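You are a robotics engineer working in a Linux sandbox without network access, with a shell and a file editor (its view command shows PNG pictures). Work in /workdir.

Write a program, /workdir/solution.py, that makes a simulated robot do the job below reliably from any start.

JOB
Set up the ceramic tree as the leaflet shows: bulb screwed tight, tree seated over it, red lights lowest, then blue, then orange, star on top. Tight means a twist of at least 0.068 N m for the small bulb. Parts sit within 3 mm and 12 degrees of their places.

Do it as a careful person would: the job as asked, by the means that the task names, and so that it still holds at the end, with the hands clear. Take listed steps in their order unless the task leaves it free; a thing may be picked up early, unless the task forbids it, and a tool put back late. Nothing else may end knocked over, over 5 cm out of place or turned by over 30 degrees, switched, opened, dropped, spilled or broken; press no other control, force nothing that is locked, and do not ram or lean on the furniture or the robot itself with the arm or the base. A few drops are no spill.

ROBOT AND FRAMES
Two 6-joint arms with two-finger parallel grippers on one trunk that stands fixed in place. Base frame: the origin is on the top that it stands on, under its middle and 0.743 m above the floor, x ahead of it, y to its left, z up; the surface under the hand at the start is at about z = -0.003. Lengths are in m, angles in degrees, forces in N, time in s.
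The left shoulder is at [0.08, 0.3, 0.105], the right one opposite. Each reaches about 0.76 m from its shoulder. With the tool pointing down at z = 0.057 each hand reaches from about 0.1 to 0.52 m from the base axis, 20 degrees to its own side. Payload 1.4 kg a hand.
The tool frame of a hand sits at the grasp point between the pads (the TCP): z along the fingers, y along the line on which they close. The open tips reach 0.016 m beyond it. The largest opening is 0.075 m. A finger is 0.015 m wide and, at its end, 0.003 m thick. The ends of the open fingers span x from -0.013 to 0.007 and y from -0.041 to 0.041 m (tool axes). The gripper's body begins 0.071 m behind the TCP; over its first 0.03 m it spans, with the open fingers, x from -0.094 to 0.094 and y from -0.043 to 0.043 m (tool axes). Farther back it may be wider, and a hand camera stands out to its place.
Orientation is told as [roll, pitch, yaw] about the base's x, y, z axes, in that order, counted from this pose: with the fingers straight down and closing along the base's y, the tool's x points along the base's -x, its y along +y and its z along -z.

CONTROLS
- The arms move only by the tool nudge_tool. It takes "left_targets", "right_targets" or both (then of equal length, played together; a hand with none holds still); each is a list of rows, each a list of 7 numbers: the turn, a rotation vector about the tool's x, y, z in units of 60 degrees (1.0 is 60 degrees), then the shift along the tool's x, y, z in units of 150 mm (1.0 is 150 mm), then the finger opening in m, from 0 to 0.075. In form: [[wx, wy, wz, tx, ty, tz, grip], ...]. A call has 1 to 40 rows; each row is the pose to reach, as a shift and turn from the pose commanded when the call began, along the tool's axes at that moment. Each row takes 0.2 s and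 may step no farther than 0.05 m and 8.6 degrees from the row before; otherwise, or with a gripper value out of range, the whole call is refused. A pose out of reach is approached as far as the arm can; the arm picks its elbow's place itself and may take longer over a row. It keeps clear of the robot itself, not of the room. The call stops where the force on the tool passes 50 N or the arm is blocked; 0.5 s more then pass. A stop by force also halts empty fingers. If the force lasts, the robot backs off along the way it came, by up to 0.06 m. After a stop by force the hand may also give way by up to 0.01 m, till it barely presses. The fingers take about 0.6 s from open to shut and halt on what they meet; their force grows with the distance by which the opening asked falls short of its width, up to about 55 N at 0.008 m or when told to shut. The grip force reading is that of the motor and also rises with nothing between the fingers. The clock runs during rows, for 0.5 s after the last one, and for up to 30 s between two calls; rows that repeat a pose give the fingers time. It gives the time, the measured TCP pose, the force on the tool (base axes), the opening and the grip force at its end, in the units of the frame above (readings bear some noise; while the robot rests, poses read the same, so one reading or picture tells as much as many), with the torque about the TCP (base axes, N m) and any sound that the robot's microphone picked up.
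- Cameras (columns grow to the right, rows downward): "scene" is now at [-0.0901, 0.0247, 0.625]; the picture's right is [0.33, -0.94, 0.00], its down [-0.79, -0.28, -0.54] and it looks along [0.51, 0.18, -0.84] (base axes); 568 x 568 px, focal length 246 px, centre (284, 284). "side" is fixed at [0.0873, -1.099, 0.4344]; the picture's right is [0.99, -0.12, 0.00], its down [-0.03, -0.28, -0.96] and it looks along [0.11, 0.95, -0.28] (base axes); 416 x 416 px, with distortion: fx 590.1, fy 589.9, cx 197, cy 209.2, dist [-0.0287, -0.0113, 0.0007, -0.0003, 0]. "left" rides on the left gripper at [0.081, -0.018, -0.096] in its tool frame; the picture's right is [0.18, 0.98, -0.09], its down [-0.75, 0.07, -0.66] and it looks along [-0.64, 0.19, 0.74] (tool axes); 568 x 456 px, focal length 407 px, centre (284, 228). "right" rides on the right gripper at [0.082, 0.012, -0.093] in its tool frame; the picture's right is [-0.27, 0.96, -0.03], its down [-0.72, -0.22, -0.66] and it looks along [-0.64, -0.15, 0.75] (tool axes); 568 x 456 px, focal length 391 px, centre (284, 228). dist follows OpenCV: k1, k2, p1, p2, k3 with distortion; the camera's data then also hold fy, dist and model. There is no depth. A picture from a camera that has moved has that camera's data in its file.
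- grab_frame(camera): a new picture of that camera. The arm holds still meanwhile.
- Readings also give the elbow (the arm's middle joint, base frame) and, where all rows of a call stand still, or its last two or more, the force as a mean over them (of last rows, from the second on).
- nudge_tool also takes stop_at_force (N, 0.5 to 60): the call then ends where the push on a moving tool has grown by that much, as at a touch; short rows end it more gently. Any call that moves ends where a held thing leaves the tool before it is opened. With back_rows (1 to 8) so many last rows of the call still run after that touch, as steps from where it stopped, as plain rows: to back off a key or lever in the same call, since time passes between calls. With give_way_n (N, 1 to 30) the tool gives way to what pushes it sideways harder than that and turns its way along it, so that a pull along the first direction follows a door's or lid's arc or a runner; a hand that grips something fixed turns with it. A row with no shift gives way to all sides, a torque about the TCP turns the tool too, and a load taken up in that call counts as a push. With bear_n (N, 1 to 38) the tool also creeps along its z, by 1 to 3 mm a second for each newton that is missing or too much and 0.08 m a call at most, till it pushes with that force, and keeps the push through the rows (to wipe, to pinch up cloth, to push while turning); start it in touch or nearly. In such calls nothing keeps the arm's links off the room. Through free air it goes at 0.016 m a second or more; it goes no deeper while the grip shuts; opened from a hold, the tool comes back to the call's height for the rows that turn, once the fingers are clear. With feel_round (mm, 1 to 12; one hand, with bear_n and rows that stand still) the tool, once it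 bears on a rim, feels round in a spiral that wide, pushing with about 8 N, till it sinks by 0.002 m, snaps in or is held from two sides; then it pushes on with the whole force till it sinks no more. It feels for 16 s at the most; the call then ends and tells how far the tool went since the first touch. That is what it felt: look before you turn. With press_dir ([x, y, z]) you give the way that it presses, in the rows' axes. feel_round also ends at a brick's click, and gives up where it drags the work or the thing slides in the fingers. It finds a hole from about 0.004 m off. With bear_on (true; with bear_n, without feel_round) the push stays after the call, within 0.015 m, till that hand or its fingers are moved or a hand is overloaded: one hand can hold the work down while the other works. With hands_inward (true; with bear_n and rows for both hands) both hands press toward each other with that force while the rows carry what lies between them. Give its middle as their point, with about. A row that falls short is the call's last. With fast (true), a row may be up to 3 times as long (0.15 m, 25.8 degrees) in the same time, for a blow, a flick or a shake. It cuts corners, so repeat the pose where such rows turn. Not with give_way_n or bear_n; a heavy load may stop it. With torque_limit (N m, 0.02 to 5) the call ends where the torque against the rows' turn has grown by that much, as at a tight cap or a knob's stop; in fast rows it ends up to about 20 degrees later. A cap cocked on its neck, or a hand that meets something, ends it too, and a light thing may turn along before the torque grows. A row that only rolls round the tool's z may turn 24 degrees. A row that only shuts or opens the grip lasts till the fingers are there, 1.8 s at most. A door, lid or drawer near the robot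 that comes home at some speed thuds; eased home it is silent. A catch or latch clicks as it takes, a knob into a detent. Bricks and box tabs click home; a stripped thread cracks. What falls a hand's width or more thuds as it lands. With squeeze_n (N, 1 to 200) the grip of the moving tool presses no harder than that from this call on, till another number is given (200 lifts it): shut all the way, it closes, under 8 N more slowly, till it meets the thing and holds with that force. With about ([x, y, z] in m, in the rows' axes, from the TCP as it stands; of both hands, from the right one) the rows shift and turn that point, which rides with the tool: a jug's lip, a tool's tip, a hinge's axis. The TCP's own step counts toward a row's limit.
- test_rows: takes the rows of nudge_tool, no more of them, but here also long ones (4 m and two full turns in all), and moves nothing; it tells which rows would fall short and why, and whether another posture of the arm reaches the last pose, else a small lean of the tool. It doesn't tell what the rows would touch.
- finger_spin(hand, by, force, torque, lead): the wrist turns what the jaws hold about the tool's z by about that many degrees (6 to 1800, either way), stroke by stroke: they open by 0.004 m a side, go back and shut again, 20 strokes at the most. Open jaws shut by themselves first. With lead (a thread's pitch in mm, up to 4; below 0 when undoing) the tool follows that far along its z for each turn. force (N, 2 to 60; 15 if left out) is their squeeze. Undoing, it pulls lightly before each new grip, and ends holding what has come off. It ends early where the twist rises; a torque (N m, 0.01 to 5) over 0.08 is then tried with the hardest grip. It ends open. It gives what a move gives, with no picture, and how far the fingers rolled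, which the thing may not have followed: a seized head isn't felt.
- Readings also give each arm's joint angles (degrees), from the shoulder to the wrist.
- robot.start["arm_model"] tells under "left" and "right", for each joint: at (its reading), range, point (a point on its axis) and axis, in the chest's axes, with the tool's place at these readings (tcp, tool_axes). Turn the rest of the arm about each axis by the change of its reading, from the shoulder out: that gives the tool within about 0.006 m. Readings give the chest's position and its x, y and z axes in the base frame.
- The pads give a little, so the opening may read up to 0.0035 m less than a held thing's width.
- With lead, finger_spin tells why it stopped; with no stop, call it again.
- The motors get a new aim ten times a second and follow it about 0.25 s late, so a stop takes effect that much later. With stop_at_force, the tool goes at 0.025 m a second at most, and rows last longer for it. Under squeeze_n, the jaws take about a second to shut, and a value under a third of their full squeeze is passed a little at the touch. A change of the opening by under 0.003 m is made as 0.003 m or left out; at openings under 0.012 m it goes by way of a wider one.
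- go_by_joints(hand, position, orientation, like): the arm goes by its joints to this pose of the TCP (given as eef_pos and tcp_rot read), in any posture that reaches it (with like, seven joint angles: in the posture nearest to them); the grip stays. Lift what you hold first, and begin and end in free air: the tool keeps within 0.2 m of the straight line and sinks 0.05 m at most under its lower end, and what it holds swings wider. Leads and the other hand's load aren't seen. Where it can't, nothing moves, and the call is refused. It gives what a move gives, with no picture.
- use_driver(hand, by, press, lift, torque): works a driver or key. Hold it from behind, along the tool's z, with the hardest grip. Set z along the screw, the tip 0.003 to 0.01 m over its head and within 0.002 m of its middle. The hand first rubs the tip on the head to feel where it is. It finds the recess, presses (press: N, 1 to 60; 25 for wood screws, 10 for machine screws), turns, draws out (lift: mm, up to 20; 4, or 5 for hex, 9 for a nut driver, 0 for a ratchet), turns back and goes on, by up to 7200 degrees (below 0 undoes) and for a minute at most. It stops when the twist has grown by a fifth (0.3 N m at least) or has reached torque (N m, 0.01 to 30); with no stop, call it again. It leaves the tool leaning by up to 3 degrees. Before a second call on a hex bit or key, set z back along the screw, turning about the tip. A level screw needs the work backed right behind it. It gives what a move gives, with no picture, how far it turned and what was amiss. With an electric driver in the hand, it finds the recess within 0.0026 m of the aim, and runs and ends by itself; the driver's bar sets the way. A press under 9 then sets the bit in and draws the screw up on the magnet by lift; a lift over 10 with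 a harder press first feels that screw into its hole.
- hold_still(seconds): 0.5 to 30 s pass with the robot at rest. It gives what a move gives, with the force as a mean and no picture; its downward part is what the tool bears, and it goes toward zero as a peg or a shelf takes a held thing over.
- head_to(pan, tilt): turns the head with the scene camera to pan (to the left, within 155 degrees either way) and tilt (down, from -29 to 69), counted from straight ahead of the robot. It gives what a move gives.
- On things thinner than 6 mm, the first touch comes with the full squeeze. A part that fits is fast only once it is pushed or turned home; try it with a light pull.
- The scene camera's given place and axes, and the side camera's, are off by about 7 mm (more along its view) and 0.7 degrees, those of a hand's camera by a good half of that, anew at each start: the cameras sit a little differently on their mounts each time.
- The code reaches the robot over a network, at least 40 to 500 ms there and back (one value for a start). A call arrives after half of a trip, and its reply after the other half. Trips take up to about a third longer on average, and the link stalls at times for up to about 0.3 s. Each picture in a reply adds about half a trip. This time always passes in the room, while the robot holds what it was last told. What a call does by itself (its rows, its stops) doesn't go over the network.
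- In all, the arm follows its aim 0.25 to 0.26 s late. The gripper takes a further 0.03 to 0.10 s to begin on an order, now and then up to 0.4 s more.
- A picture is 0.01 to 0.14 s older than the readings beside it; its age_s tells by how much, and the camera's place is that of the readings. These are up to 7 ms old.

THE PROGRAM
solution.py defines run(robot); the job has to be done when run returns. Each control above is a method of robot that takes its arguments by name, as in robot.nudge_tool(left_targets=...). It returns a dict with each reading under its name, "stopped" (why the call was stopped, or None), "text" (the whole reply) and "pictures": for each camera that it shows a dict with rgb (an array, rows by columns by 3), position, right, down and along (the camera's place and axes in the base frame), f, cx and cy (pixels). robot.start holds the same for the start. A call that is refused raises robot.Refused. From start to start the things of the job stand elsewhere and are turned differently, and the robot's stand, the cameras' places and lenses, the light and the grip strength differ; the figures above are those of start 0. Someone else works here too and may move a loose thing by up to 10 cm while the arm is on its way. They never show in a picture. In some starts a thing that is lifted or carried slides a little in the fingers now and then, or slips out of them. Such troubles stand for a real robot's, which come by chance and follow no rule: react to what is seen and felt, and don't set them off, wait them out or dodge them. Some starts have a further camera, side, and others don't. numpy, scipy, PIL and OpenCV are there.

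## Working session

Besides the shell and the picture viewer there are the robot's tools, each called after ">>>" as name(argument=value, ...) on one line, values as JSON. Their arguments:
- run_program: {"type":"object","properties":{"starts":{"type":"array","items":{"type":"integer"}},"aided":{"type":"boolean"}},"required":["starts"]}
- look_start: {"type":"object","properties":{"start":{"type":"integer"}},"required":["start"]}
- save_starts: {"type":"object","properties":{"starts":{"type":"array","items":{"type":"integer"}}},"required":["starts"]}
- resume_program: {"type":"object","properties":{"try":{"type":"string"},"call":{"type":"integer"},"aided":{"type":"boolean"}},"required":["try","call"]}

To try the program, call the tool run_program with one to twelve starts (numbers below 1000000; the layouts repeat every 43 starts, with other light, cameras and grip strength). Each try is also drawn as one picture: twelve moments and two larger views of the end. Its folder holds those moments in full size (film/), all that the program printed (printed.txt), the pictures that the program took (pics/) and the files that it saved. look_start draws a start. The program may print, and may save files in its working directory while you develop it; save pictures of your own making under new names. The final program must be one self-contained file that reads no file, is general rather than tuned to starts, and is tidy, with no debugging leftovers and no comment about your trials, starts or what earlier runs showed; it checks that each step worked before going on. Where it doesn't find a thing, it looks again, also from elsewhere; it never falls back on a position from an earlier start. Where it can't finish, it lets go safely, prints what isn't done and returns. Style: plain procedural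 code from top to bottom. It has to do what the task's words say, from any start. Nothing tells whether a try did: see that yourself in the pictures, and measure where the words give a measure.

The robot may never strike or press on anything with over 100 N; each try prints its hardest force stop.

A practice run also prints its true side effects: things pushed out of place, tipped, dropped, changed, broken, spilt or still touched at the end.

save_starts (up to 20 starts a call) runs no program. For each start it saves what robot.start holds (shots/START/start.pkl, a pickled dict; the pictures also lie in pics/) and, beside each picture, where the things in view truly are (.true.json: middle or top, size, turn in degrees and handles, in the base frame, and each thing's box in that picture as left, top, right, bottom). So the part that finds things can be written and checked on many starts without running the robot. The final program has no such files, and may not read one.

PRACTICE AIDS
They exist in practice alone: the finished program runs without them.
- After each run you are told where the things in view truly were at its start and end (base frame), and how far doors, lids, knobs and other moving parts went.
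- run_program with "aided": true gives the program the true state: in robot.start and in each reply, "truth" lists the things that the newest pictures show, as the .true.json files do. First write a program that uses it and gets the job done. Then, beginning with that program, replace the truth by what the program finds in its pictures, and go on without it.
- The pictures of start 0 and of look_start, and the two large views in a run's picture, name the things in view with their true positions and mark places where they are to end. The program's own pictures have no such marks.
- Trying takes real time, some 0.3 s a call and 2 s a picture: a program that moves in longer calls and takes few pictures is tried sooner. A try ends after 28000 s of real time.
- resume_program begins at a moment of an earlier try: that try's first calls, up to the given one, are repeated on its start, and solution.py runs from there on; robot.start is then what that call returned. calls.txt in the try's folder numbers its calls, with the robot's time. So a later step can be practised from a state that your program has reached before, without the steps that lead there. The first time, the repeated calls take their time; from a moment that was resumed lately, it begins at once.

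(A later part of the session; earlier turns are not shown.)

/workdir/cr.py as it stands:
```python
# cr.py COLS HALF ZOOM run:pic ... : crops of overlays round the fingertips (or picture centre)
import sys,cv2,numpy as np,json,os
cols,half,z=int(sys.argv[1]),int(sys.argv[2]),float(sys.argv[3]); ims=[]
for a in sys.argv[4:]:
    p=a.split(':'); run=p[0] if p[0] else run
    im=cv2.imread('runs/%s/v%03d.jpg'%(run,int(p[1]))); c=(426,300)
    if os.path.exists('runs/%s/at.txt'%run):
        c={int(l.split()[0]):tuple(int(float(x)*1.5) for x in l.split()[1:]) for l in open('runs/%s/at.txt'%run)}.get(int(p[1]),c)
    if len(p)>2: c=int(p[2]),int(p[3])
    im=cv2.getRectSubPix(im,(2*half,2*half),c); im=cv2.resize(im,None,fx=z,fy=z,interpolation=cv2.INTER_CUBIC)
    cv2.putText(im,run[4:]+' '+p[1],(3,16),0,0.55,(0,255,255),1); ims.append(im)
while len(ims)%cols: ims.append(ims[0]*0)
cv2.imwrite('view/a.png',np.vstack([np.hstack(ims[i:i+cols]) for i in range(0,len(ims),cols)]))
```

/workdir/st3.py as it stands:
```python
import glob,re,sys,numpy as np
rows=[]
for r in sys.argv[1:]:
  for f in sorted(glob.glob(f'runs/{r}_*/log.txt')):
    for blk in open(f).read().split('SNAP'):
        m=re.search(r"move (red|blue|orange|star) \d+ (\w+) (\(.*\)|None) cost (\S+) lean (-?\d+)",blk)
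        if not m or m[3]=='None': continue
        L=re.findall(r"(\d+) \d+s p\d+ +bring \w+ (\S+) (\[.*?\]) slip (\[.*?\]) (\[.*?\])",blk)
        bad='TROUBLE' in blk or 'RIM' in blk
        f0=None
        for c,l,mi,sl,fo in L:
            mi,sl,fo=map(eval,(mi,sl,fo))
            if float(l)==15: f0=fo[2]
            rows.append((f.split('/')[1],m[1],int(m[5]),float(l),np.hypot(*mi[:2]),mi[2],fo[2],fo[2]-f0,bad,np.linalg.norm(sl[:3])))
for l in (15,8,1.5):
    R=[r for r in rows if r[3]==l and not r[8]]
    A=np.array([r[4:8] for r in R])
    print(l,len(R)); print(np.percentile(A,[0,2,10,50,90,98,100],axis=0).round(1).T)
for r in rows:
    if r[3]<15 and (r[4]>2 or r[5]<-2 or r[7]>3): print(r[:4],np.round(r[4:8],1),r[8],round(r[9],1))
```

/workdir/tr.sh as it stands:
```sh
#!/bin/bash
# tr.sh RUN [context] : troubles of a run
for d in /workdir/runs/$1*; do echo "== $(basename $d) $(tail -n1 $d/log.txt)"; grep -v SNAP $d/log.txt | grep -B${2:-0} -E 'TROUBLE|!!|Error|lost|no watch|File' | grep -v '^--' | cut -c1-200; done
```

>>> run_program(starts=[18,19,20,25,26,27,29,0,3,17])

```text
start 18: the program ran to its end; ended at 1294 s after 851 calls; force stops 0; side effects: none; picture: runs/026_start18/film.png
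truly, at the start (base frame, m): tree base middle [0.255, 0.207, 0.017], turned 15.0 degrees; ceramic tree middle [0.284, 0.387, 0.085], turned -93.0 degrees; peg light middle [0.282, -0.049, 0.02], turned -131.0 degrees; peg light middle [0.282, -0.089, 0.02], turned -112.0 degrees; peg light middle [0.336, 0.027, 0.016], turned 1.0 degrees; peg light middle [0.349, -0.169, 0.016], turned 22.0 degrees; peg light middle [0.201, 0.02, 0.016], turned 16.0 degrees; peg light middle [0.288, -0.161, 0.016], turned 119.0 degrees; peg light middle [0.297, 0.026, 0.016], turned 151.0 degrees; peg light middle [0.243, -0.009, 0.02], turned 24.0 degrees; peg light middle [0.242, -0.128, 0.02], turned -146.0 degrees; peg light middle [0.408, -0.065, 0.016], turned -18.0 degrees; star middle [0.37, -0.089, 0.031], turned -145.0 degrees; small bulb middle [0.371, -0.01, 0.026], turned -97.0 degrees; tree leaflet middle [0.573, 0.244, 0.13], turned -90.0 degrees; peg board middle [0.302, -0.069, 0.005], turned -90.0 degrees
truly, at the end (base frame, m): tree base middle [0.255, 0.207, 0.017], turned 14.0 degrees; ceramic tree middle [0.256, 0.206, 0.114], turned -166.0 degrees; peg light middle [0.29, 0.264, 0.052], turned -101.0 degrees; peg light middle [0.313, 0.172, 0.052], turned 55.0 degrees; peg light middle [0.198, 0.24, 0.052], turned 145.0 degrees; peg light middle [0.221, 0.148, 0.052], turned 3.0 degrees; peg light middle [0.242, 0.258, 0.094], turned 7.0 degrees; peg light middle [0.269, 0.154, 0.094], turned 130.0 degrees; peg light middle [0.308, 0.219, 0.094], turned -79.0 degrees; peg light middle [0.204, 0.193, 0.094], turned 15.0 degrees; peg light middle [0.276, 0.24, 0.137], turned 78.0 degrees; peg light middle [0.289, 0.186, 0.137], turned -135.0 degrees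; peg light middle [0.235, 0.172, 0.137], turned -126.0 degrees; peg light middle [0.221, 0.226, 0.137], turned 81.0 degrees; star middle [0.256, 0.206, 0.221], turned -76.0 degrees; small bulb middle [0.255, 0.207, 0.051], turned 163.0 degrees
Mishap: the blue is not seen where it was
The tree is set up.

start 19: the program ran to its end; ended at 1656 s after 884 calls; force stops 0; side effects: none; picture: runs/026_start19/film.png
truly, at the start (base frame, m): tree base middle [0.252, 0.127, 0.019], turned -42.0 degrees; ceramic tree middle [0.252, 0.366, 0.092], turned 128.0 degrees; peg light middle [0.199, -0.058, 0.022], turned -157.0 degrees; peg light middle [0.284, -0.062, 0.022], turned -123.0 degrees; peg light middle [0.245, 0.014, 0.004], turned 170.0 degrees; peg light middle [0.241, -0.06, 0.022], turned 121.0 degrees; peg light middle [0.185, -0.218, 0.017], turned 176.0 degrees; peg light middle [0.235, -0.188, 0.022], turned -17.0 degrees; peg light middle [0.358, -0.22, 0.017], turned -105.0 degrees; peg light middle [0.215, -0.221, 0.017], turned -167.0 degrees; peg light middle [0.317, -0.273, 0.004], turned 179.0 degrees; peg light middle [0.364, -0.125, 0.017], turned 91.0 degrees; peg light middle [0.237, -0.145, 0.022], turned 80.0 degrees; peg light middle [0.206, -0.025, 0.017], turned 176.0 degrees; star middle [0.331, -0.15, 0.034], turned 12.0 degrees; small bulb middle [0.335, -0.065, 0.029], turned -96.0 degrees
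truly, at the end (base frame, m): tree base middle [0.252, 0.126, 0.019], turned -44.0 degrees; ceramic tree middle [0.253, 0.126, 0.122], turned 46.0 degrees; peg light middle [0.253, 0.054, 0.056], turned 158.0 degrees; peg light middle [0.325, 0.127, 0.056], turned -135.0 degrees; peg light middle [0.252, 0.198, 0.056], turned 38.0 degrees; peg light middle [0.181, 0.125, 0.056], turned -62.0 degrees; peg light middle [0.211, 0.166, 0.101], turned -133.0 degrees; peg light middle [0.293, 0.168, 0.101], turned -117.0 degrees; peg light middle [0.213, 0.085, 0.101], turned 117.0 degrees; peg light middle [0.294, 0.086, 0.101], turned -122.0 degrees; peg light middle [0.295, 0.127, 0.147], turned 92.0 degrees; peg light middle [0.21, 0.125, 0.147], turned -167.0 degrees; peg light middle [0.252, 0.169, 0.147], turned 58.0 degrees; peg light middle [0.253, 0.084, 0.147], turned -171.0 degrees; star middle [0.253, 0.125, 0.237], turned 46.0 degrees; small bulb middle [0.252, 0.126, 0.055], turned 118.0 degrees
The tree is set up.

start 20: the program ran to its end; ended at 1716 s after 1153 calls; force stops 0; side effects: none; picture: runs/026_start20/film.png
truly, at the start (base frame, m): tree base middle [0.229, 0.173, 0.012], turned 42.0 degrees; ceramic tree middle [0.265, 0.396, 0.085], turned 38.0 degrees; peg light middle [0.265, -0.104, 0.015], turned 42.0 degrees; peg light middle [0.316, -0.137, 0.015], turned -138.0 degrees; peg light middle [0.341, -0.045, 0.015], turned -55.0 degrees; peg light middle [0.383, -0.239, -0.003], turned 15.0 degrees; peg light middle [0.349, -0.087, 0.015], turned 173.0 degrees; peg light middle [0.403, 0.003, 0.01], turned -70.0 degrees; peg light middle [0.346, -0.238, -0.003], turned -165.0 degrees; peg light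 middle [0.287, -0.256, -0.003], turned -162.0 degrees; peg light middle [0.485, -0.171, -0.003], turned 98.0 degrees; peg light middle [0.175, -0.082, -0.003], turned 98.0 degrees; peg light middle [0.257, -0.062, 0.015], turned -108.0 degrees; peg light middle [0.317, 0.026, -0.003], turned 12.0 degrees; star middle [0.409, -0.118, 0.027], turned 102.0 degrees; small bulb middle [0.392, -0.034, 0.022], turned -17.0 degrees
truly, at the end (base frame, m): tree base middle [0.229, 0.173, 0.012], turned 37.0 degrees; ceramic tree middle [0.229, 0.173, 0.116], turned 39.0 degrees; peg light middle [0.222, 0.1, 0.049], turned -71.0 degrees; peg light middle [0.237, 0.245, 0.049], turned -91.0 degrees; peg light middle [0.157, 0.181, 0.049], turned -59.0 degrees; peg light middle [0.302, 0.165, 0.049], turned 142.0 degrees; peg light middle [0.275, 0.209, 0.095], turned -162.0 degrees; peg light middle [0.192, 0.218, 0.095], turned -54.0 degrees; peg light middle [0.266, 0.127, 0.095], turned -47.0 degrees; peg light middle [0.184, 0.136, 0.095], turned -42.0 degrees; peg light middle [0.272, 0.169, 0.141], turned 170.0 degrees; peg light middle [0.234, 0.216, 0.141], turned 110.0 degrees; peg light middle [0.225, 0.13, 0.141], turned -32.0 degrees; peg light middle [0.187, 0.177, 0.141], turned -90.0 degrees; star middle [0.229, 0.172, 0.232], turned 129.0 degrees; small bulb middle [0.229, 0.173, 0.049], turned -117.0 degrees
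Mishap: the tree is not seen where it was
Mishap: the fingers don't get round the orange
The tree is set up.

start 25: the program ran to its end; ended at 1263 s after 791 calls; force stops 0; side effects: none; picture: runs/026_start25/film.png
truly, at the start (base frame, m): tree base middle [0.298, 0.122, 0.012], turned -103.0 degrees; ceramic tree middle [0.22, 0.339, 0.08], turned 48.0 degrees; peg light middle [0.36, -0.112, 0.01], turned -170.0 degrees; peg light middle [0.234, -0.09, 0.015], turned -4.0 degrees; peg light middle [0.278, -0.127, 0.015], turned -15.0 degrees; peg light middle [0.246, -0.211, 0.015], turned 115.0 degrees; peg light middle [0.206, -0.214, 0.015], turned -82.0 degrees; peg light middle [0.242, -0.171, 0.015], turned 71.0 degrees; peg light middle [0.286, -0.207, 0.015], turned 90.0 degrees; peg light middle [0.211, -0.245, 0.01], turned -98.0 degrees; peg light middle [0.198, -0.134, 0.015], turned -111.0 degrees; peg light middle [0.161, -0.063, 0.01], turned 84.0 degrees; peg light middle [0.202, -0.056, 0.01], turned -168.0 degrees; peg light middle [0.353, -0.235, 0.01], turned -27.0 degrees; star middle [0.331, -0.162, 0.026], turned -118.0 degrees; small bulb middle [0.323, -0.082, 0.021], turned -98.0 degrees
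truly, at the end (base frame, m): tree base middle [0.298, 0.122, 0.012], turned -103.0 degrees; ceramic tree middle [0.299, 0.121, 0.109], turned -13.0 degrees; peg light middle [0.262, 0.179, 0.046], turned 139.0 degrees; peg light middle [0.335, 0.064, 0.046], turned -78.0 degrees; peg light middle [0.357, 0.158, 0.046], turned -4.0 degrees; peg light middle [0.242, 0.085, 0.046], turned -24.0 degrees; peg light middle [0.245, 0.133, 0.089], turned -48.0 degrees; peg light middle [0.311, 0.174, 0.089], turned -23.0 degrees; peg light middle [0.286, 0.068, 0.089], turned -78.0 degrees; peg light middle [0.352, 0.109, 0.089], turned -84.0 degrees; peg light middle [0.333, 0.143, 0.132], turned 78.0 degrees; peg light middle [0.277, 0.155, 0.132], turned 96.0 degrees; peg light middle [0.32, 0.087, 0.132], turned -126.0 degrees; peg light middle [0.264, 0.099, 0.132], turned -92.0 degrees; star middle [0.298, 0.121, 0.217], turned -14.0 degrees; small bulb middle [0.298, 0.122, 0.046], turned 14.0 degrees
The tree is set up.

start 26: the program ran to its end; ended at 1801 s after 1051 calls; force stops 0; side effects: none; picture: runs/026_start26/film.png
truly, at the start (base frame, m): tree base middle [0.29, 0.107, 0.018], turned 76.0 degrees; ceramic tree middle [0.295, 0.269, 0.093], turned -60.0 degrees; peg light middle [0.395, -0.126, 0.002], turned 88.0 degrees; peg light middle [0.237, -0.127, 0.021], turned -53.0 degrees; peg light middle [0.277, -0.078, 0.021], turned 69.0 degrees; peg light middle [0.241, -0.171, 0.021], turned -71.0 degrees; peg light middle [0.38, -0.086, 0.002], turned -87.0 degrees; peg light middle [0.194, 0.011, 0.002], turned -143.0 degrees; peg light middle [0.335, -0.224, 0.002], turned 7.0 degrees; peg light middle [0.193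, -0.131, 0.021], turned -57.0 degrees; peg light middle [0.117, -0.011, 0.002], turned 126.0 degrees; peg light middle [0.212, -0.228, 0.002], turned 4.0 degrees; peg light middle [0.23, 0.021, 0.002], turned 11.0 degrees; peg light middle [0.273, -0.033, 0.021], turned -123.0 degrees; star middle [0.335, -0.117, 0.033], turned 128.0 degrees; small bulb middle [0.327, -0.029, 0.028], turned -148.0 degrees
truly, at the end (base frame, m): tree base middle [0.29, 0.107, 0.018], turned 76.0 degrees; ceramic tree middle [0.291, 0.107, 0.125], turned -107.0 degrees; peg light middle [0.255, 0.173, 0.056], turned -51.0 degrees; peg light middle [0.357, 0.143, 0.056], turned 180.0 degrees; peg light middle [0.224, 0.071, 0.056], turned -153.0 degrees; peg light middle [0.326, 0.041, 0.056], turned -78.0 degrees; peg light middle [0.273, 0.049, 0.103], turned -128.0 degrees; peg light middle [0.232, 0.124, 0.103], turned 94.0 degrees; peg light middle [0.349, 0.09, 0.103], turned -103.0 degrees; peg light middle [0.308, 0.165, 0.103], turned -2.0 degrees; peg light middle [0.33, 0.127, 0.151], turned 132.0 degrees; peg light middle [0.312, 0.068, 0.151], turned 143.0 degrees; peg light middle [0.252, 0.086, 0.151], turned -50.0 degrees; peg light middle [0.269, 0.146, 0.151], turned 178.0 degrees; star middle [0.291, 0.107, 0.245], turned 163.0 degrees; small bulb middle [0.29, 0.107, 0.055], turned -147.0 degrees
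Mishap: the blue is not seen where it was
Mishap: the blue is not seen where it was
Mishap: the blue is not seen where it was
The tree is set up.

start 27: the program ran to its end; ended at 1636 s after 873 calls; force stops 0; side effects: none; picture: runs/026_start27/film.png
truly, at the start (base frame, m): tree base middle [0.376, 0.106, 0.02], turned 112.0 degrees; ceramic tree middle [0.545, 0.196, 0.094], turned -50.0 degrees; peg light middle [0.301, 0.067, 0.005], turned 131.0 degrees; peg light middle [0.174, -0.016, 0.023], turned 90.0 degrees; peg light middle [0.241, -0.126, 0.018], turned -32.0 degrees; peg light middle [0.268, 0.009, 0.023], turned -152.0 degrees; peg light middle [0.171, 0.117, 0.005], turned -138.0 degrees; peg light middle [0.265, 0.099, 0.005], turned -44.0 degrees; peg light middle [0.141, -0.044, 0.023], turned 42.0 degrees; peg light middle [0.322, -0.003, 0.018], turned 38.0 degrees; peg light middle [0.172, -0.131, 0.018], turned -46.0 degrees; peg light middle [0.124, -0.116, 0.005], turned 133.0 degrees; peg light middle [0.17, -0.077, 0.023], turned -49.0 degrees; peg light middle [0.237, -0.171, 0.005], turned -153.0 degrees; star middle [0.237, -0.088, 0.035], turned 167.0 degrees; small bulb middle [0.302, -0.031, 0.03], turned 82.0 degrees
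truly, at the end (base frame, m): tree base middle [0.375, 0.106, 0.02], turned 112.0 degrees; ceramic tree middle [0.376, 0.105, 0.125], turned -68.0 degrees; peg light middle [0.309, 0.135, 0.057], turned 121.0 degrees; peg light middle [0.405, 0.172, 0.057], turned 144.0 degrees; peg light middle [0.348, 0.038, 0.057], turned -89.0 degrees; peg light middle [0.444, 0.076, 0.057], turned 160.0 degrees; peg light middle [0.354, 0.16, 0.104], turned -12.0 degrees; peg light middle [0.431, 0.127, 0.104], turned 150.0 degrees; peg light middle [0.398, 0.051, 0.104], turned 91.0 degrees; peg light middle [0.321, 0.083, 0.104], turned -12.0 degrees; peg light middle [0.393, 0.146, 0.15], turned 1.0 degrees; peg light middle [0.336, 0.123, 0.15], turned -174.0 degrees; peg light middle [0.416, 0.088, 0.15], turned 27.0 degrees; peg light middle [0.359, 0.065, 0.15], turned -129.0 degrees; star middle [0.376, 0.106, 0.241], turned 111.0 degrees; small bulb middle [0.375, 0.106, 0.057], turned -48.0 degrees
The tree is set up.

start 29: the program ran to its end; ended at 1241 s after 811 calls; force stops 0; side effects: none; picture: runs/026_start29/film.png
truly, at the start (base frame, m): tree base middle [0.279, 0.174, 0.017], turned 16.0 degrees; ceramic tree middle [0.203, 0.411, 0.084], turned -5.0 degrees; peg light middle [0.309, 0.015, 0.015], turned -49.0 degrees; peg light middle [0.396, -0.114, 0.015], turned 4.0 degrees; peg light middle [0.342, -0.18, 0.015], turned -90.0 degrees; peg light middle [0.269, -0.024, 0.02], turned 127.0 degrees; peg light middle [0.23, -0.064, 0.02], turned -170.0 degrees; peg light middle [0.308, -0.024, 0.02], turned 65.0 degrees; peg light middle [0.219, -0.183, 0.015], turned 172.0 degrees; peg light middle [0.392, -0.175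, 0.015], turned 140.0 degrees; peg light middle [0.395, 0.008, 0.015], turned -69.0 degrees; peg light middle [0.231, 0.013, 0.015], turned 49.0 degrees; peg light middle [0.271, -0.141, 0.02], turned -122.0 degrees; peg light middle [0.309, -0.18, 0.015], turned 146.0 degrees; star middle [0.357, -0.101, 0.031], turned 91.0 degrees; small bulb middle [0.355, -0.023, 0.026], turned 95.0 degrees
truly, at the end (base frame, m): tree base middle [0.278, 0.174, 0.017], turned 16.0 degrees; ceramic tree middle [0.279, 0.174, 0.112], turned -74.0 degrees; peg light middle [0.337, 0.142, 0.051], turned 33.0 degrees; peg light middle [0.222, 0.206, 0.051], turned 110.0 degrees; peg light middle [0.247, 0.116, 0.051], turned -114.0 degrees; peg light middle [0.312, 0.232, 0.051], turned 176.0 degrees; peg light middle [0.229, 0.159, 0.093], turned 72.0 degrees; peg light middle [0.33, 0.188, 0.093], turned 123.0 degrees; peg light middle [0.265, 0.225, 0.093], turned -167.0 degrees; peg light middle [0.294, 0.122, 0.093], turned 154.0 degrees; peg light middle [0.26, 0.139, 0.134], turned -6.0 degrees; peg light middle [0.314, 0.155, 0.134], turned 117.0 degrees; peg light middle [0.298, 0.208, 0.134], turned 137.0 degrees; peg light middle [0.245, 0.193, 0.134], turned -154.0 degrees; star middle [0.279, 0.174, 0.217], turned 106.0 degrees; small bulb middle [0.278, 0.174, 0.051], turned 140.0 degrees
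Mishap: the red is not seen where it was
The tree is set up.

start 0: the program ran to its end; ended at 1343 s after 864 calls; force stops 0; side effects: none; picture: runs/026_start0/film.png
truly, at the start (base frame, m): tree base middle [0.239, 0.14, 0.02], turned -154.0 degrees; ceramic tree middle [0.225, 0.35, 0.095], turned 28.0 degrees; peg light middle [0.24, -0.165, 0.023], turned -95.0 degrees; peg light middle [0.282, -0.119, 0.023], turned 138.0 degrees; peg light middle [0.409, -0.08, 0.018], turned -46.0 degrees; peg light middle [0.364, -0.218, 0.004], turned -178.0 degrees; peg light middle [0.301, -0.232, 0.004], turned 156.0 degrees; peg light middle [0.271, 0.036, 0.004], turned -178.0 degrees; peg light middle [0.265, -0.241, 0.004], turned 1.0 degrees; peg light middle [0.186, 0.048, 0.004], turned 169.0 degrees; peg light middle [0.232, -0.033, 0.023], turned -171.0 degrees; peg light middle [0.279, -0.074, 0.023], turned -20.0 degrees; peg light middle [0.417, -0.176, 0.018], turned 147.0 degrees; peg light middle [0.326, -0.116, 0.023], turned 163.0 degrees; star middle [0.379, -0.113, 0.035], turned 98.0 degrees; small bulb middle [0.374, -0.025, 0.03], turned 132.0 degrees
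truly, at the end (base frame, m): tree base middle [0.239, 0.14, 0.02], turned -154.0 degrees; ceramic tree middle [0.239, 0.139, 0.126], turned -65.0 degrees; peg light middle [0.265, 0.209, 0.058], turned -45.0 degrees; peg light middle [0.169, 0.164, 0.058], turned 141.0 degrees; peg light middle [0.31, 0.114, 0.058], turned -48.0 degrees; peg light middle [0.214, 0.069, 0.058], turned -69.0 degrees; peg light middle [0.265, 0.085, 0.105], turned 104.0 degrees; peg light middle [0.293, 0.165, 0.105], turned 71.0 degrees; peg light middle [0.185, 0.114, 0.105], turned -1.0 degrees; peg light middle [0.214, 0.193, 0.105], turned -6.0 degrees; peg light middle [0.197, 0.154, 0.152], turned -42.0 degrees; peg light middle [0.281, 0.125, 0.152], turned 66.0 degrees; peg light middle [0.224, 0.098, 0.152], turned -148.0 degrees; peg light middle [0.254, 0.181, 0.152], turned 70.0 degrees; star middle [0.24, 0.139, 0.245], turned 116.0 degrees; small bulb middle [0.239, 0.14, 0.057], turned -116.0 degrees
The tree is set up.

start 3: the program ran to its end; ended at 1324 s after 836 calls; force stops 0; side effects: none; picture: runs/026_start3/film.png
truly, at the start (base frame, m): tree base middle [0.299, 0.109, 0.019], turned -125.0 degrees; ceramic tree middle [0.428, 0.326, 0.089], turned 156.0 degrees; peg light middle [0.165, -0.219, 0.018], turned -167.0 degrees; peg light middle [0.22, -0.237, 0.018], turned -175.0 degrees; peg light middle [0.257, -0.018, 0.005], turned -37.0 degrees; peg light middle [0.231, 0.012, 0.005], turned 149.0 degrees; peg light middle [0.054, -0.15, 0.018], turned -142.0 degrees; peg light middle [0.193, -0.048, 0.022], turned 19.0 degrees; peg light middle [0.165, -0.175, 0.022], turned 173.0 degrees; peg light middle [0.253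, -0.194, 0.018], turned 39.0 degrees; peg light middle [0.095, -0.132, 0.022], turned 50.0 degrees; peg light middle [0.172, -0.084, 0.022], turned -169.0 degrees; peg light middle [0.106, -0.181, 0.018], turned -152.0 degrees; peg light middle [0.139, 0.019, 0.018], turned 145.0 degrees; star middle [0.229, -0.165, 0.034], turned 59.0 degrees; small bulb middle [0.271, -0.095, 0.029], turned 34.0 degrees
truly, at the end (base frame, m): tree base middle [0.298, 0.108, 0.019], turned -127.0 degrees; ceramic tree middle [0.298, 0.108, 0.118], turned 140.0 degrees; peg light middle [0.292, 0.177, 0.055], turned -122.0 degrees; peg light middle [0.305, 0.039, 0.055], turned -176.0 degrees; peg light middle [0.367, 0.115, 0.055], turned 112.0 degrees; peg light middle [0.229, 0.102, 0.055], turned 145.0 degrees; peg light middle [0.255, 0.144, 0.098], turned -45.0 degrees; peg light middle [0.334, 0.151, 0.098], turned 94.0 degrees; peg light middle [0.341, 0.073, 0.098], turned 167.0 degrees; peg light middle [0.263, 0.066, 0.098], turned -11.0 degrees; peg light middle [0.302, 0.067, 0.142], turned 99.0 degrees; peg light middle [0.339, 0.112, 0.142], turned -116.0 degrees; peg light middle [0.257, 0.104, 0.142], turned -48.0 degrees; peg light middle [0.294, 0.149, 0.142], turned 133.0 degrees; star middle [0.298, 0.108, 0.229], turned 140.0 degrees; small bulb middle [0.298, 0.108, 0.054], turned -84.0 degrees
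The tree is set up.

start 17: the program ran to its end; ended at 1585 s after 941 calls; force stops 0; side effects: none; picture: runs/026_start17/film.png
truly, at the start (base frame, m): tree base middle [0.333, 0.203, 0.019], turned -59.0 degrees; ceramic tree middle [0.557, 0.305, 0.09], turned -86.0 degrees; peg light middle [0.207, 0.012, 0.022], turned 112.0 degrees; peg light middle [0.214, -0.153, 0.017], turned 102.0 degrees; peg light middle [0.327, -0.007, 0.017], turned 121.0 degrees; peg light middle [0.262, -0.111, 0.017], turned -51.0 degrees; peg light middle [0.238, 0.142, 0.004], turned 136.0 degrees; peg light middle [0.239, 0.04, 0.022], turned 11.0 degrees; peg light middle [0.21, 0.071, 0.022], turned 78.0 degrees; peg light middle [0.148, 0.015, 0.022], turned -160.0 degrees; peg light middle [0.173, -0.126, 0.017], turned -128.0 degrees; peg light middle [0.173, -0.076, 0.022], turned 21.0 degrees; peg light middle [0.283, 0.07, 0.004], turned -50.0 degrees; peg light middle [0.136, -0.088, 0.017], turned 106.0 degrees; star middle [0.238, -0.085, 0.033], turned 169.0 degrees; small bulb middle [0.301, -0.029, 0.028], turned -63.0 degrees
truly, at the end (base frame, m): tree base middle [0.332, 0.203, 0.019], turned -59.0 degrees; ceramic tree middle [0.333, 0.204, 0.121], turned -150.0 degrees; peg light middle [0.352, 0.272, 0.055], turned 21.0 degrees; peg light middle [0.315, 0.134, 0.055], turned 56.0 degrees; peg light middle [0.264, 0.222, 0.055], turned -82.0 degrees; peg light middle [0.402, 0.186, 0.055], turned -1.0 degrees; peg light middle [0.304, 0.253, 0.1], turned -27.0 degrees; peg light middle [0.382, 0.232, 0.1], turned 141.0 degrees; peg light middle [0.362, 0.155, 0.1], turned 103.0 degrees; peg light middle [0.284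, 0.175, 0.1], turned -172.0 degrees; peg light middle [0.293, 0.214, 0.145], turned -25.0 degrees; peg light middle [0.374, 0.193, 0.145], turned 174.0 degrees; peg light middle [0.344, 0.244, 0.145], turned 135.0 degrees; peg light middle [0.322, 0.163, 0.145], turned 127.0 degrees; star middle [0.333, 0.204, 0.234], turned 120.0 degrees; small bulb middle [0.332, 0.203, 0.055], turned 0.0 degrees
Mishap: the red is not seen where it was
The tree is set up.
```

```bash
cd /workdir; ./tr.sh 026 3 | cut -c1-175; for d in runs/026_*; do echo $d $(grep stroke $d/log.txt | tail -3 | awk '{print $7,$9,$13"|"}') $(grep -c stroke $d/log.txt) RIM $(grep -c RIM $d/log.txt); done; python st3.py 026 | head -16
```

```text
== 026_start0 864 1343s p314 size 1.058 table -3.8 real 1645 cpu 195
479 757s p167 move blue 37 right ('blue', 3) cost 2.15 lean -60
492 774s p171 take blue 37 miss [0.4,0.4,-1.7,-1.3,-0.7,-0.3]
493 776s p171   width 12.6 13.1 force 16.9
501 791s p174 no watch no place to look from
775 1209s p278 pull [1.0,-0.2,0.8,-1.0,1.3,0.9]
787 1222s p282 take orange 39 miss [0.7,0.2,-0.1,-0.2,0.3,-0.1]
788 1224s p282   width 12.6 13.1 force 18
795 1234s p285 no watch no place to look from
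== 026_start17 941 1585s p341 size 1.009 table -3.7 real 2209 cpu 210
390 687s p131 move red 76 left ('red', 2) cost 1.62 lean 20
402 710s p135 take red 76 miss [-0.1,0.1,-0.8,0.6,0.1,-0.1]
403 713s p135   width 12 12.5 force 19.3
409 727s p137 TROUBLE the red is not seen where it was
== 026_start18 851 1294s p304 size 0.952 table -3.5 real 1602 cpu 175
276 470s p89 move red 47 right ('red', 2) cost 0.994 lean -40
288 492s p93 take red 47 miss [-0.3,-0.1,-0.2,-0.4,0.2,0.8]
289 494s p93   width 11.2 11.8 force 17.8
297 507s p96 no watch no place to look from
498 781s p175 put blue [-0.2,0.0,-0.3,-0.3,0.2,0.1]
503 792s p177 check_on red 29 2 2
503 792s p177 move blue 55 right ('blue', 2) cost 2.31 lean -40
513 806s p180 TROUBLE the blue is not seen where it was
522 822s p183 check_on blue 55 0 3
522 822s p183 lost blue 55
561 892s p197 move blue 60 right ('blue', 2) cost 2.24 lean -60
575 909s p201 take blue 60 miss [0.4,0.1,-2.5,-0.3,-0.6,-0.3]
576 911s p201   width 11.2 11.8 force 18.1
584 927s p204 no watch no place to look from
636 999s p222 move orange 50 right ('orange', 2) cost 1.19 lean -30
647 1017s p226 take orange 50 miss [-0.9,-0.2,0.0,-0.1,-0.4,0.2]
648 1019s p226   width 11.2 11.8 force 20.1
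655 1030s p229 no watch no place to look from
== 026_start19 884 1656s p313 size 1.020 table -3.3 real 1913 cpu 215
193 420s p54 settle base left -44
195 425s p55 settle base left -44
204 449s p59 check_on blue 49 1 4
204 449s p59 lost blue 49
825 1540s p296 move star 17 right ('star', 0) cost 0.284 lean -40
838 1564s p300 take star 17 miss [-0.1,0.2,-0.4,-0.4,0.7,0.4]
839 1566s p300   width 11.9 11.8 force 22.2
846 1578s p303 no watch no place to look from
== 026_start20 1153 1716s p398 size 1.028 table -8.9 real 2402 cpu 226
203 353s p53 settle base left 38
206 360s p54 settle base left 38
206 360s p54 move tree 1 left ('tree', 0) cost 1.18 lean -40
218 376s p58 TROUBLE the tree is not seen where it was
220 380s p58 lost tree 1
617 934s p211 move blue 52 right ('blue', 2) cost 2.55 lean -70
633 956s p215 take blue 52 miss [0.5,-0.5,-1.6,-0.5,-1.1,-0.0]
634 959s p215   width 12.2 12.8 force 17.8
643 976s p218 no watch no place to look from
666 1010s p226 move orange 41 right ('orange', 2) cost 1.16 lean -30
681 1031s p230 take orange 41 miss [-0.7,-0.2,-0.3,1.5,1.3,1.0]
682 1033s p230   width 12.5 12.8 force 18.6
689 1044s p233 no watch no place to look from
860 1300s p299 pull [-1.1,-0.1,-0.7,-0.8,-0.5,0.3]
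874 1315s p303 take orange 42 miss [-1.1,0.4,-0.6,-0.0,0.3,0.3]
875 1317s p303   width 12.2 12.8 force 16
883 1331s p306 no watch no place to look from
982 1445s p338 check_on blue 52 2 2
982 1445s p338 move orange 54 right None cost 6.57 lean -110
998 1473s p342 take orange 54 miss [-6.4,-2.1,-1.4,-1.0,2.8,-0.5]
998 1473s p342 TROUBLE the fingers don't get round the orange
== 026_start25 791 1263s p265 size 0.964 table -7.8 real 1549 cpu 163
664 1064s p218 move orange 40 right ('orange', 2) cost 0.975 lean -30
678 1088s p222 take orange 40 miss [0.1,-0.4,-0.5,-0.1,0.8,-0.0]
679 1092s p222   width 11.2 12 force 20.7
687 1104s p225 no watch no place to look from
== 026_start26 1051 1800s p376 size 1.065 table -4.9 real 2229 cpu 224
597 1059s p199 RIM 0
606 1072s p204   bring blue 15 [0.1,-0.2,-0.9] slip [-0.0,0.2,0.1,0.6,0.0,0.2] [-1.7,-0.4,0.0] 
609 1075s p206   bring blue 8 [-0.7,-0.8,-0.6] slip [-0.0,0.1,0.1,0.3,0.0,0.1] [-0.2,-0.1,1.4] 
614 1082s p208 TROUBLE the blue is not seen where it was
639 1120s p217 RIM 0
650 1133s p223   bring blue 15 [-0.7,-0.5,0.4] slip [-0.0,0.1,0.1,0.3,0.0,0.1] [0.5,-0.3,0.5] 
654 1137s p225   bring blue 8 [-0.1,0.1,-0.3] slip [-0.0,0.1,0.1,0.3,0.0,0.1] [-2.4,0.0,1.5] 
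657 1140s p227 TROUBLE the blue is not seen where it was
659 1146s p227 move blue 36 right ('blue', 2) cost 2.02 lean 60
674 1183s p232   bring blue 15 [0.3,-0.5,2.5] slip [-0.0,0.1,0.1,0.3,0.1,0.1] [-0.6,2.8,-1.0] 
677 1186s p234   bring blue 15 [0.1,-0.3,0.0] slip [-0.0,0.1,0.1,0.3,0.1,0.1] [-0.2,2.3,-1.0] 
680 1189s p236 TROUBLE the blue is not seen where it was
682 1195s p236 put aside blue [152.0,56.0,19.1] 1.36
697 1233s p239 check_on blue 36 0 3
697 1233s p239 lost blue 36
== 026_start27 873 1636s p312 size 1.040 table -2.7 real 1999 cpu 227
== 026_start29 811 1241s p297 size 0.936 table -2.3 real 1530 cpu 174
301 487s p96   bring red 1.5 [-0.3,-0.0,0.1] slip [-0.5,0.2,-0.2,-0.2,0.7,-0.1] [0.2,1.0,1.7] 
306 493s p98 put red [0.1,0.2,0.5,-0.1,-0.2,0.1]
306 493s p98 move red 44 right ('red', 3) cost 1.58 lean -40
316 513s p101 TROUBLE the red is not seen where it was
324 529s p104 check_on red 44 0 3
324 529s p104 lost red 44
687 1051s p251 move orange 63 right ('orange', 3) cost 0.912 lean -30
701 1073s p255 take orange 63 miss [-0.2,-0.1,0.5,-0.2,1.1,-0.5]
702 1076s p255   width 11 11.6 force 23.4
709 1086s p258 no watch no place to look from
== 026_start3 836 1324s p309 size 0.980 table -3.1 real 1657 cpu 203
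runs/026_start0 6 0.0156 30| 10 0.116 29.5| 14 0.236 29.6| 7 RIM 1
runs/026_start17 6 0.00667 29.9| 10 0.0967 29.5| 14 0.137 29.4| 9 RIM 0
runs/026_start18 6 0.00889 31.7| 6 -0.00111 30.5| 10 0.199 29.8| 7 RIM 2
runs/026_start19 6 0.00556 31.5| 6 0.00889 30.5| 10 0.172 29.7| 7 RIM 0
runs/026_start20 6 -0.0178 30.3| 10 0.166 29.7| 14 0.269 29.7| 8 RIM 7
runs/026_start25 14 0.0622 29.7| 19.6 0.0556 29.7| 27.4 0.259 29.8| 9 RIM 0
runs/026_start26 14 0.0867 29.5| 19.6 0.103 29.6| 27.4 0.333 29.6| 10 RIM 2
runs/026_start27 6 0.0111 31.2| 6 0.0444 30.2| 11.2 0.128 29.7| 7 RIM 1
runs/026_start29 6 -0.01 30.5| 10 0.0733 29.6| 14 0.127 29.4| 7 RIM 0
runs/026_start3 6 0.0556 30| 11.2 0.0956 29.6| 15.7 0.159 29.8| 9 RIM 0
15 140
[[ 0.   0.1  0.1  0.5  1.   1.7  3.5]
 [-1.8 -1.1 -0.7  0.2  1.3  2.4  3.9]
 [-2.7 -1.8 -0.7  0.6  1.7  2.   3.5]
 [ 0.   0.   0.   0.   0.   0.   0. ]]
8 130
[[ 0.1  0.1  0.2  0.5  1.   1.4  1.7]
 [-2.5 -1.6 -1.2 -0.1  1.3  2.5  4.9]
 [-1.4 -1.1 -0.1  1.   1.7  2.4  3.5]
 [-2.  -1.8 -1.   0.2  1.6  3.   3.4]]
1.5 128
[[ 0.1  0.1  0.2  0.4  0.8  1.4  1.5]
 [-3.6 -3.3 -1.4 -0.4  0.7  1.2  1.4]
 [-0.9 -0.8  0.1  1.2  2.3  3.5  5.3]
 [-2.2 -1.6 -1.   0.8  2.2  3.6  4.4]]
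('026_start0', 'red', 20, 8.0) [ 1.  -2.6  0.7  1.5] True 0.5
```

```bash
cd /workdir && for d in runs/026_*; do grep -B3 RIM $d/log.txt | sed "s/slip \[[^]]*\]//; s/^/${d:14} /" | cut -c1-110; done; grep -c RIM runs/025_*/log.txt
```

```text
0 358 590s p120   bring red 15 [-0.2,0.5,0.5]  [1.4,1.2,-0.8] 
0 362 596s p121   bring red 8 [-1.0,-0.3,-2.6]  [0.0,1.1,0.7] 
0 366 600s p122   bring red 8 [-1.2,-0.5,-2.6]  [-0.3,0.7,-0.7] 
0 366 600s p122 RIM 0
18 655 1030s p229 no watch no place to look from
18 659 1034s p230   bring orange 15 [0.3,0.8,6.4]  [2.4,6.0,1.0] 
18 663 1038s p231   bring orange 15 [0.4,0.9,-2.9]  [1.8,4.2,2.1] 
18 663 1038s p231 RIM 0
18 671 1046s p234   bring orange 15 [0.7,2.2,4.6]  [-1.7,-4.5,-0.1] 
18 675 1049s p235   bring orange 15 [-0.4,-1.1,-2.5]  [-0.4,0.2,1.6] 
18 675 1049s p235 RIM 1
20 268 450s p77   bring tree 13 [-1.0,0.4,-1.6]  [1.6,0.0,-6.2] 8.15
20 273 455s p79   bring tree 5 [-1.4,0.9,-2.2]  [-0.2,-0.3,-6.5] 8.15
20 278 458s p81   bring tree 5 [-0.3,2.2,-2.3]  [1.2,0.1,-6.1] 8.15
20 278 458s p81 RIM 0
20 --
20 539 837s p176   bring blue 15 [0.3,1.1,-0.7]  [-1.4,-1.8,0.0] 
20 543 841s p177   bring blue 15 [1.0,0.4,1.0]  [1.7,0.5,-0.5] 
20 547 845s p178   bring blue 15 [-1.6,-1.2,0.1]  [1.1,0.4,-0.9] 
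20 547 845s p178 RIM 0
20 --
20 742 1129s p249   bring orange 15 [-0.4,-0.5,-0.7]  [0.2,0.0,-1.2] 
20 744 1132s p250   bring orange 8 [-0.2,-0.3,-1.5]  [-1.1,2.7,3.0] 
20 746 1134s p251   bring orange 1.5 [-0.2,-0.5,-4.5]  [-2.3,4.1,3.9] 
20 746 1134s p251 RIM 0
20 --
20 887 1336s p307   bring orange 15 [-0.2,-0.4,0.0]  [0.7,-1.8,0.0] 
20 891 1340s p308   bring orange 8 [0.4,-1.8,-3.0]  [0.8,-1.3,0.4] 
20 895 1343s p309   bring orange 8 [0.1,-1.8,-3.0]  [0.2,-0.5,0.7] 
20 895 1343s p309 RIM 0
20 --
20 909 1358s p314   bring orange 15 [0.1,-0.1,-0.0]  [0.8,2.1,1.0] 
20 913 1362s p315   bring orange 8 [-0.5,-1.2,-2.9]  [0.1,2.7,1.8] 
20 917 1366s p316   bring orange 8 [-0.5,-1.1,-3.0]  [0.1,2.9,2.9] 
20 917 1366s p316 RIM 1
20 --
20 927 1377s p320   bring orange 15 [-0.0,0.4,0.5]  [0.4,-2.5,-1.6] 
20 931 1382s p321   bring orange 8 [-3.0,-0.3,-2.9]  [-0.3,-1.4,0.7] 
20 935 1387s p322   bring orange 8 [-3.0,-0.3,-3.0]  [1.1,-1.5,1.9] 
20 935 1387s p322 RIM 2
20 --
20 947 1400s p326   bring orange 15 [-0.4,0.6,-0.5]  [0.4,0.5,0.4] 
20 951 1404s p327   bring orange 8 [-0.8,-0.8,-2.9]  [-0.3,1.0,1.5] 
20 955 1408s p328   bring orange 8 [-0.8,-0.8,-3.0]  [-0.8,1.8,3.0] 
20 955 1408s p328 RIM 3
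26 590 1049s p197   bring blue 8 [0.1,-0.1,-1.3]  [0.6,-0.4,0.8] 
26 594 1055s p198   bring blue 1.5 [0.2,-1.3,-6.3]  [0.8,-0.5,2.4] 
26 597 1059s p199   bring blue 1.5 [-0.3,-0.7,-6.2]  [3.0,-0.5,4.0] 
26 597 1059s p199 RIM 0
26 --
26 629 1108s p213   bring blue 15 [0.1,0.6,-0.7]  [-4.0,-1.0,-0.6] 
26 634 1114s p215   bring blue 8 [-1.4,-0.7,-1.5]  [-0.3,1.2,0.6] 
26 639 1120s p217   bring blue 1.5 [-0.3,-0.5,-6.0]  [-0.6,-0.3,3.5] 
26 639 1120s p217 RIM 0
27 421 821s p141   width 12.5 12.9 force 17.8
27 432 840s p145   bring red 15 [0.4,-0.4,-3.1]  [-0.2,-0.8,0.8] 
27 436 846s p146   bring red 15 [-2.0,-2.4,-5.1]  [-3.4,-3.5,-2.3] 
27 436 846s p146 RIM 0
runs/025_start10/log.txt:0
runs/025_start11/log.txt:0
runs/025_start14/log.txt:0
runs/025_start16/log.txt:0
runs/025_start17/log.txt:0
runs/025_start2/log.txt:1
runs/025_start23/log.txt:0
runs/025_start4/log.txt:0
runs/025_start6/log.txt:0
runs/025_start7/log.txt:0
```

```bash
cd /workdir && grep -v SNAP runs/026_start20/log.txt | awk '$1>=850 && $1<=1010' | cut -c1-140 | grep -vE "bring orange 15|RIM"; grep -v SNAP runs/026_start26/log.txt | awk '$1>=520 && $1<=600' | cut -c1-140;  grep -v SNAP runs/026_start17/log.txt | awk '$1>=400 && $1<=450' | cut -c1-140; python cr.py 4 60 2.6 026_start20:306 :307 :309 :334 026_start26:197 :199 :207 :208 026_start17:136 :137 :138 :139
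```

```text
858 1294s p299 put tree [0.1,0.0,-0.6,-0.0,-0.1,0.5]
858 1294s p299 move orange 42 right ('orange', 1) cost 2.76 lean -70
860 1300s p299 pull [-1.1,-0.1,-0.7,-0.8,-0.5,0.3]
874 1315s p303 take orange 42 miss [-1.1,0.4,-0.6,-0.0,0.3,0.3]
875 1317s p303   width 12.2 12.8 force 16
883 1331s p306 no watch no place to look from
891 1340s p308   bring orange 8 [0.4,-1.8,-3.0] slip [0.1,0.9,-0.2,1.9,-0.1,0.7] [0.8,-1.3,0.4] 
895 1343s p309   bring orange 8 [0.1,-1.8,-3.0] slip [0.1,1.0,-0.2,2.1,-0.1,0.7] [0.2,-0.5,0.7] 
913 1362s p315   bring orange 8 [-0.5,-1.2,-2.9] slip [0.2,1.5,-0.2,2.8,-0.1,0.9] [0.1,2.7,1.8] 
917 1366s p316   bring orange 8 [-0.5,-1.1,-3.0] slip [0.2,1.4,-0.2,2.7,-0.1,0.9] [0.1,2.9,2.9] 
931 1382s p321   bring orange 8 [-3.0,-0.3,-2.9] slip [0.2,1.8,-0.2,3.3,-0.1,1.0] [-0.3,-1.4,0.7] 
935 1387s p322   bring orange 8 [-3.0,-0.3,-3.0] slip [0.2,1.9,-0.3,3.4,-0.1,1.0] [1.1,-1.5,1.9] 
951 1404s p327   bring orange 8 [-0.8,-0.8,-2.9] slip [0.2,2.0,-0.3,3.4,-0.2,1.2] [-0.3,1.0,1.5] 
955 1408s p328   bring orange 8 [-0.8,-0.8,-3.0] slip [0.2,1.9,-0.2,3.3,-0.2,1.3] [-0.8,1.8,3.0] 
969 1423s p333   bring orange 8 [-0.6,-1.2,-0.6] slip [0.3,2.3,-0.2,3.8,-0.2,1.4] [0.5,-0.3,0.7] 
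973 1428s p334   bring orange 1.5 [-0.5,-0.5,-1.4] slip [0.3,2.3,-0.3,3.8,-0.2,1.5] [0.5,-1.3,0.0] 
978 1436s p336 put orange [0.1,0.1,-0.4,-0.7,-0.1,0.1]
982 1445s p338 check_on blue 52 2 2
982 1445s p338 move orange 54 right None cost 6.57 lean -110
998 1473s p342 take orange 54 miss [-6.4,-2.1,-1.4,-1.0,2.8,-0.5]
998 1473s p342 TROUBLE the fingers don't get round the orange
1004 1482s p344 check_on orange 54 2 2
1004 1482s p344 move orange 54 right None cost 8.67 lean -120
532 953s p174 take blue 54 miss [-0.3,-0.0,-1.1,-0.5,-0.4,-0.7]
533 955s p174   width 12.7 13.2 force 17.4
548 982s p180   bring blue 15 [0.4,0.1,-0.6] slip [-0.0,-0.9,-0.6,0.1,0.0,0.8] [1.9,0.5,-0.4] 
552 986s p182   bring blue 8 [0.4,-0.0,-1.0] slip [-0.1,-1.0,-0.6,0.0,0.0,0.8] [2.0,0.6,1.0] 
557 992s p184   bring blue 1.5 [-0.2,0.5,-0.6] slip [-0.1,-0.9,-0.6,0.1,0.1,0.7] [2.3,0.4,0.0] 
564 1002s p188 put blue [-0.1,-0.1,-0.3,-0.2,-0.4,0.1]
564 1002s p188 move blue 36 right ('blue', 3) cost 2.84 lean 60
575 1023s p192 take blue 36 miss [0.4,0.5,-0.3,-0.4,0.1,0.1]
576 1026s p192   width 12.7 13.2 force 16.1
588 1046s p196   bring blue 15 [0.6,0.4,-0.2] slip [0.0,0.0,0.1,-0.0,-0.0,-0.0] [-1.6,-0.9,0.9] 
590 1049s p197   bring blue 8 [0.1,-0.1,-1.3] slip [0.0,0.1,0.1,-0.0,-0.0,-0.0] [0.6,-0.4,0.8] 
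594 1055s p198   bring blue 1.5 [0.2,-1.3,-6.3] slip [0.0,0.1,0.2,-0.0,-0.0,-0.0] [0.8,-0.5,2.4] 
597 1059s p199   bring blue 1.5 [-0.3,-0.7,-6.2] slip [0.0,0.1,0.2,-0.0,-0.0,-0.0] [3.0,-0.5,4.0] 
597 1059s p199 RIM 0
402 710s p135 take red 76 miss [-0.1,0.1,-0.8,0.6,0.1,-0.1]
403 713s p135   width 12 12.5 force 19.3
409 727s p137 TROUBLE the red is not seen where it was
411 732s p137 move red 76 left ('red', 2) cost 0.626 lean 20
421 746s p142   bring red 15 [0.6,-0.6,-0.7] slip [1.8,2.3,-0.7,3.9,-2.9,-0.5] [0.4,0.6,1.0] 
424 749s p144   bring red 8 [1.1,0.3,-0.1] slip [1.9,2.3,-0.7,4.1,-3.1,-0.6] [-0.7,-0.3,3.5] 
427 752s p146   bring red 1.5 [1.3,0.5,0.3] slip [1.9,2.4,-0.7,4.1,-3.1,-0.6] [0.0,0.0,2.2] 
434 762s p150 put red [-0.1,0.0,-0.1,0.9,-0.0,-0.1]
434 762s p150 move red 68 left ('red', 0) cost 4.37 lean 0
437 771s p150 pull [-1.1,-0.1,0.1,0.8,-0.1,-0.8]
449 788s p154 take red 68 miss [0.1,-0.1,-0.2,-0.2,-0.8,-0.5]
450 790s p154   width 12 12.5 force 20.5
```

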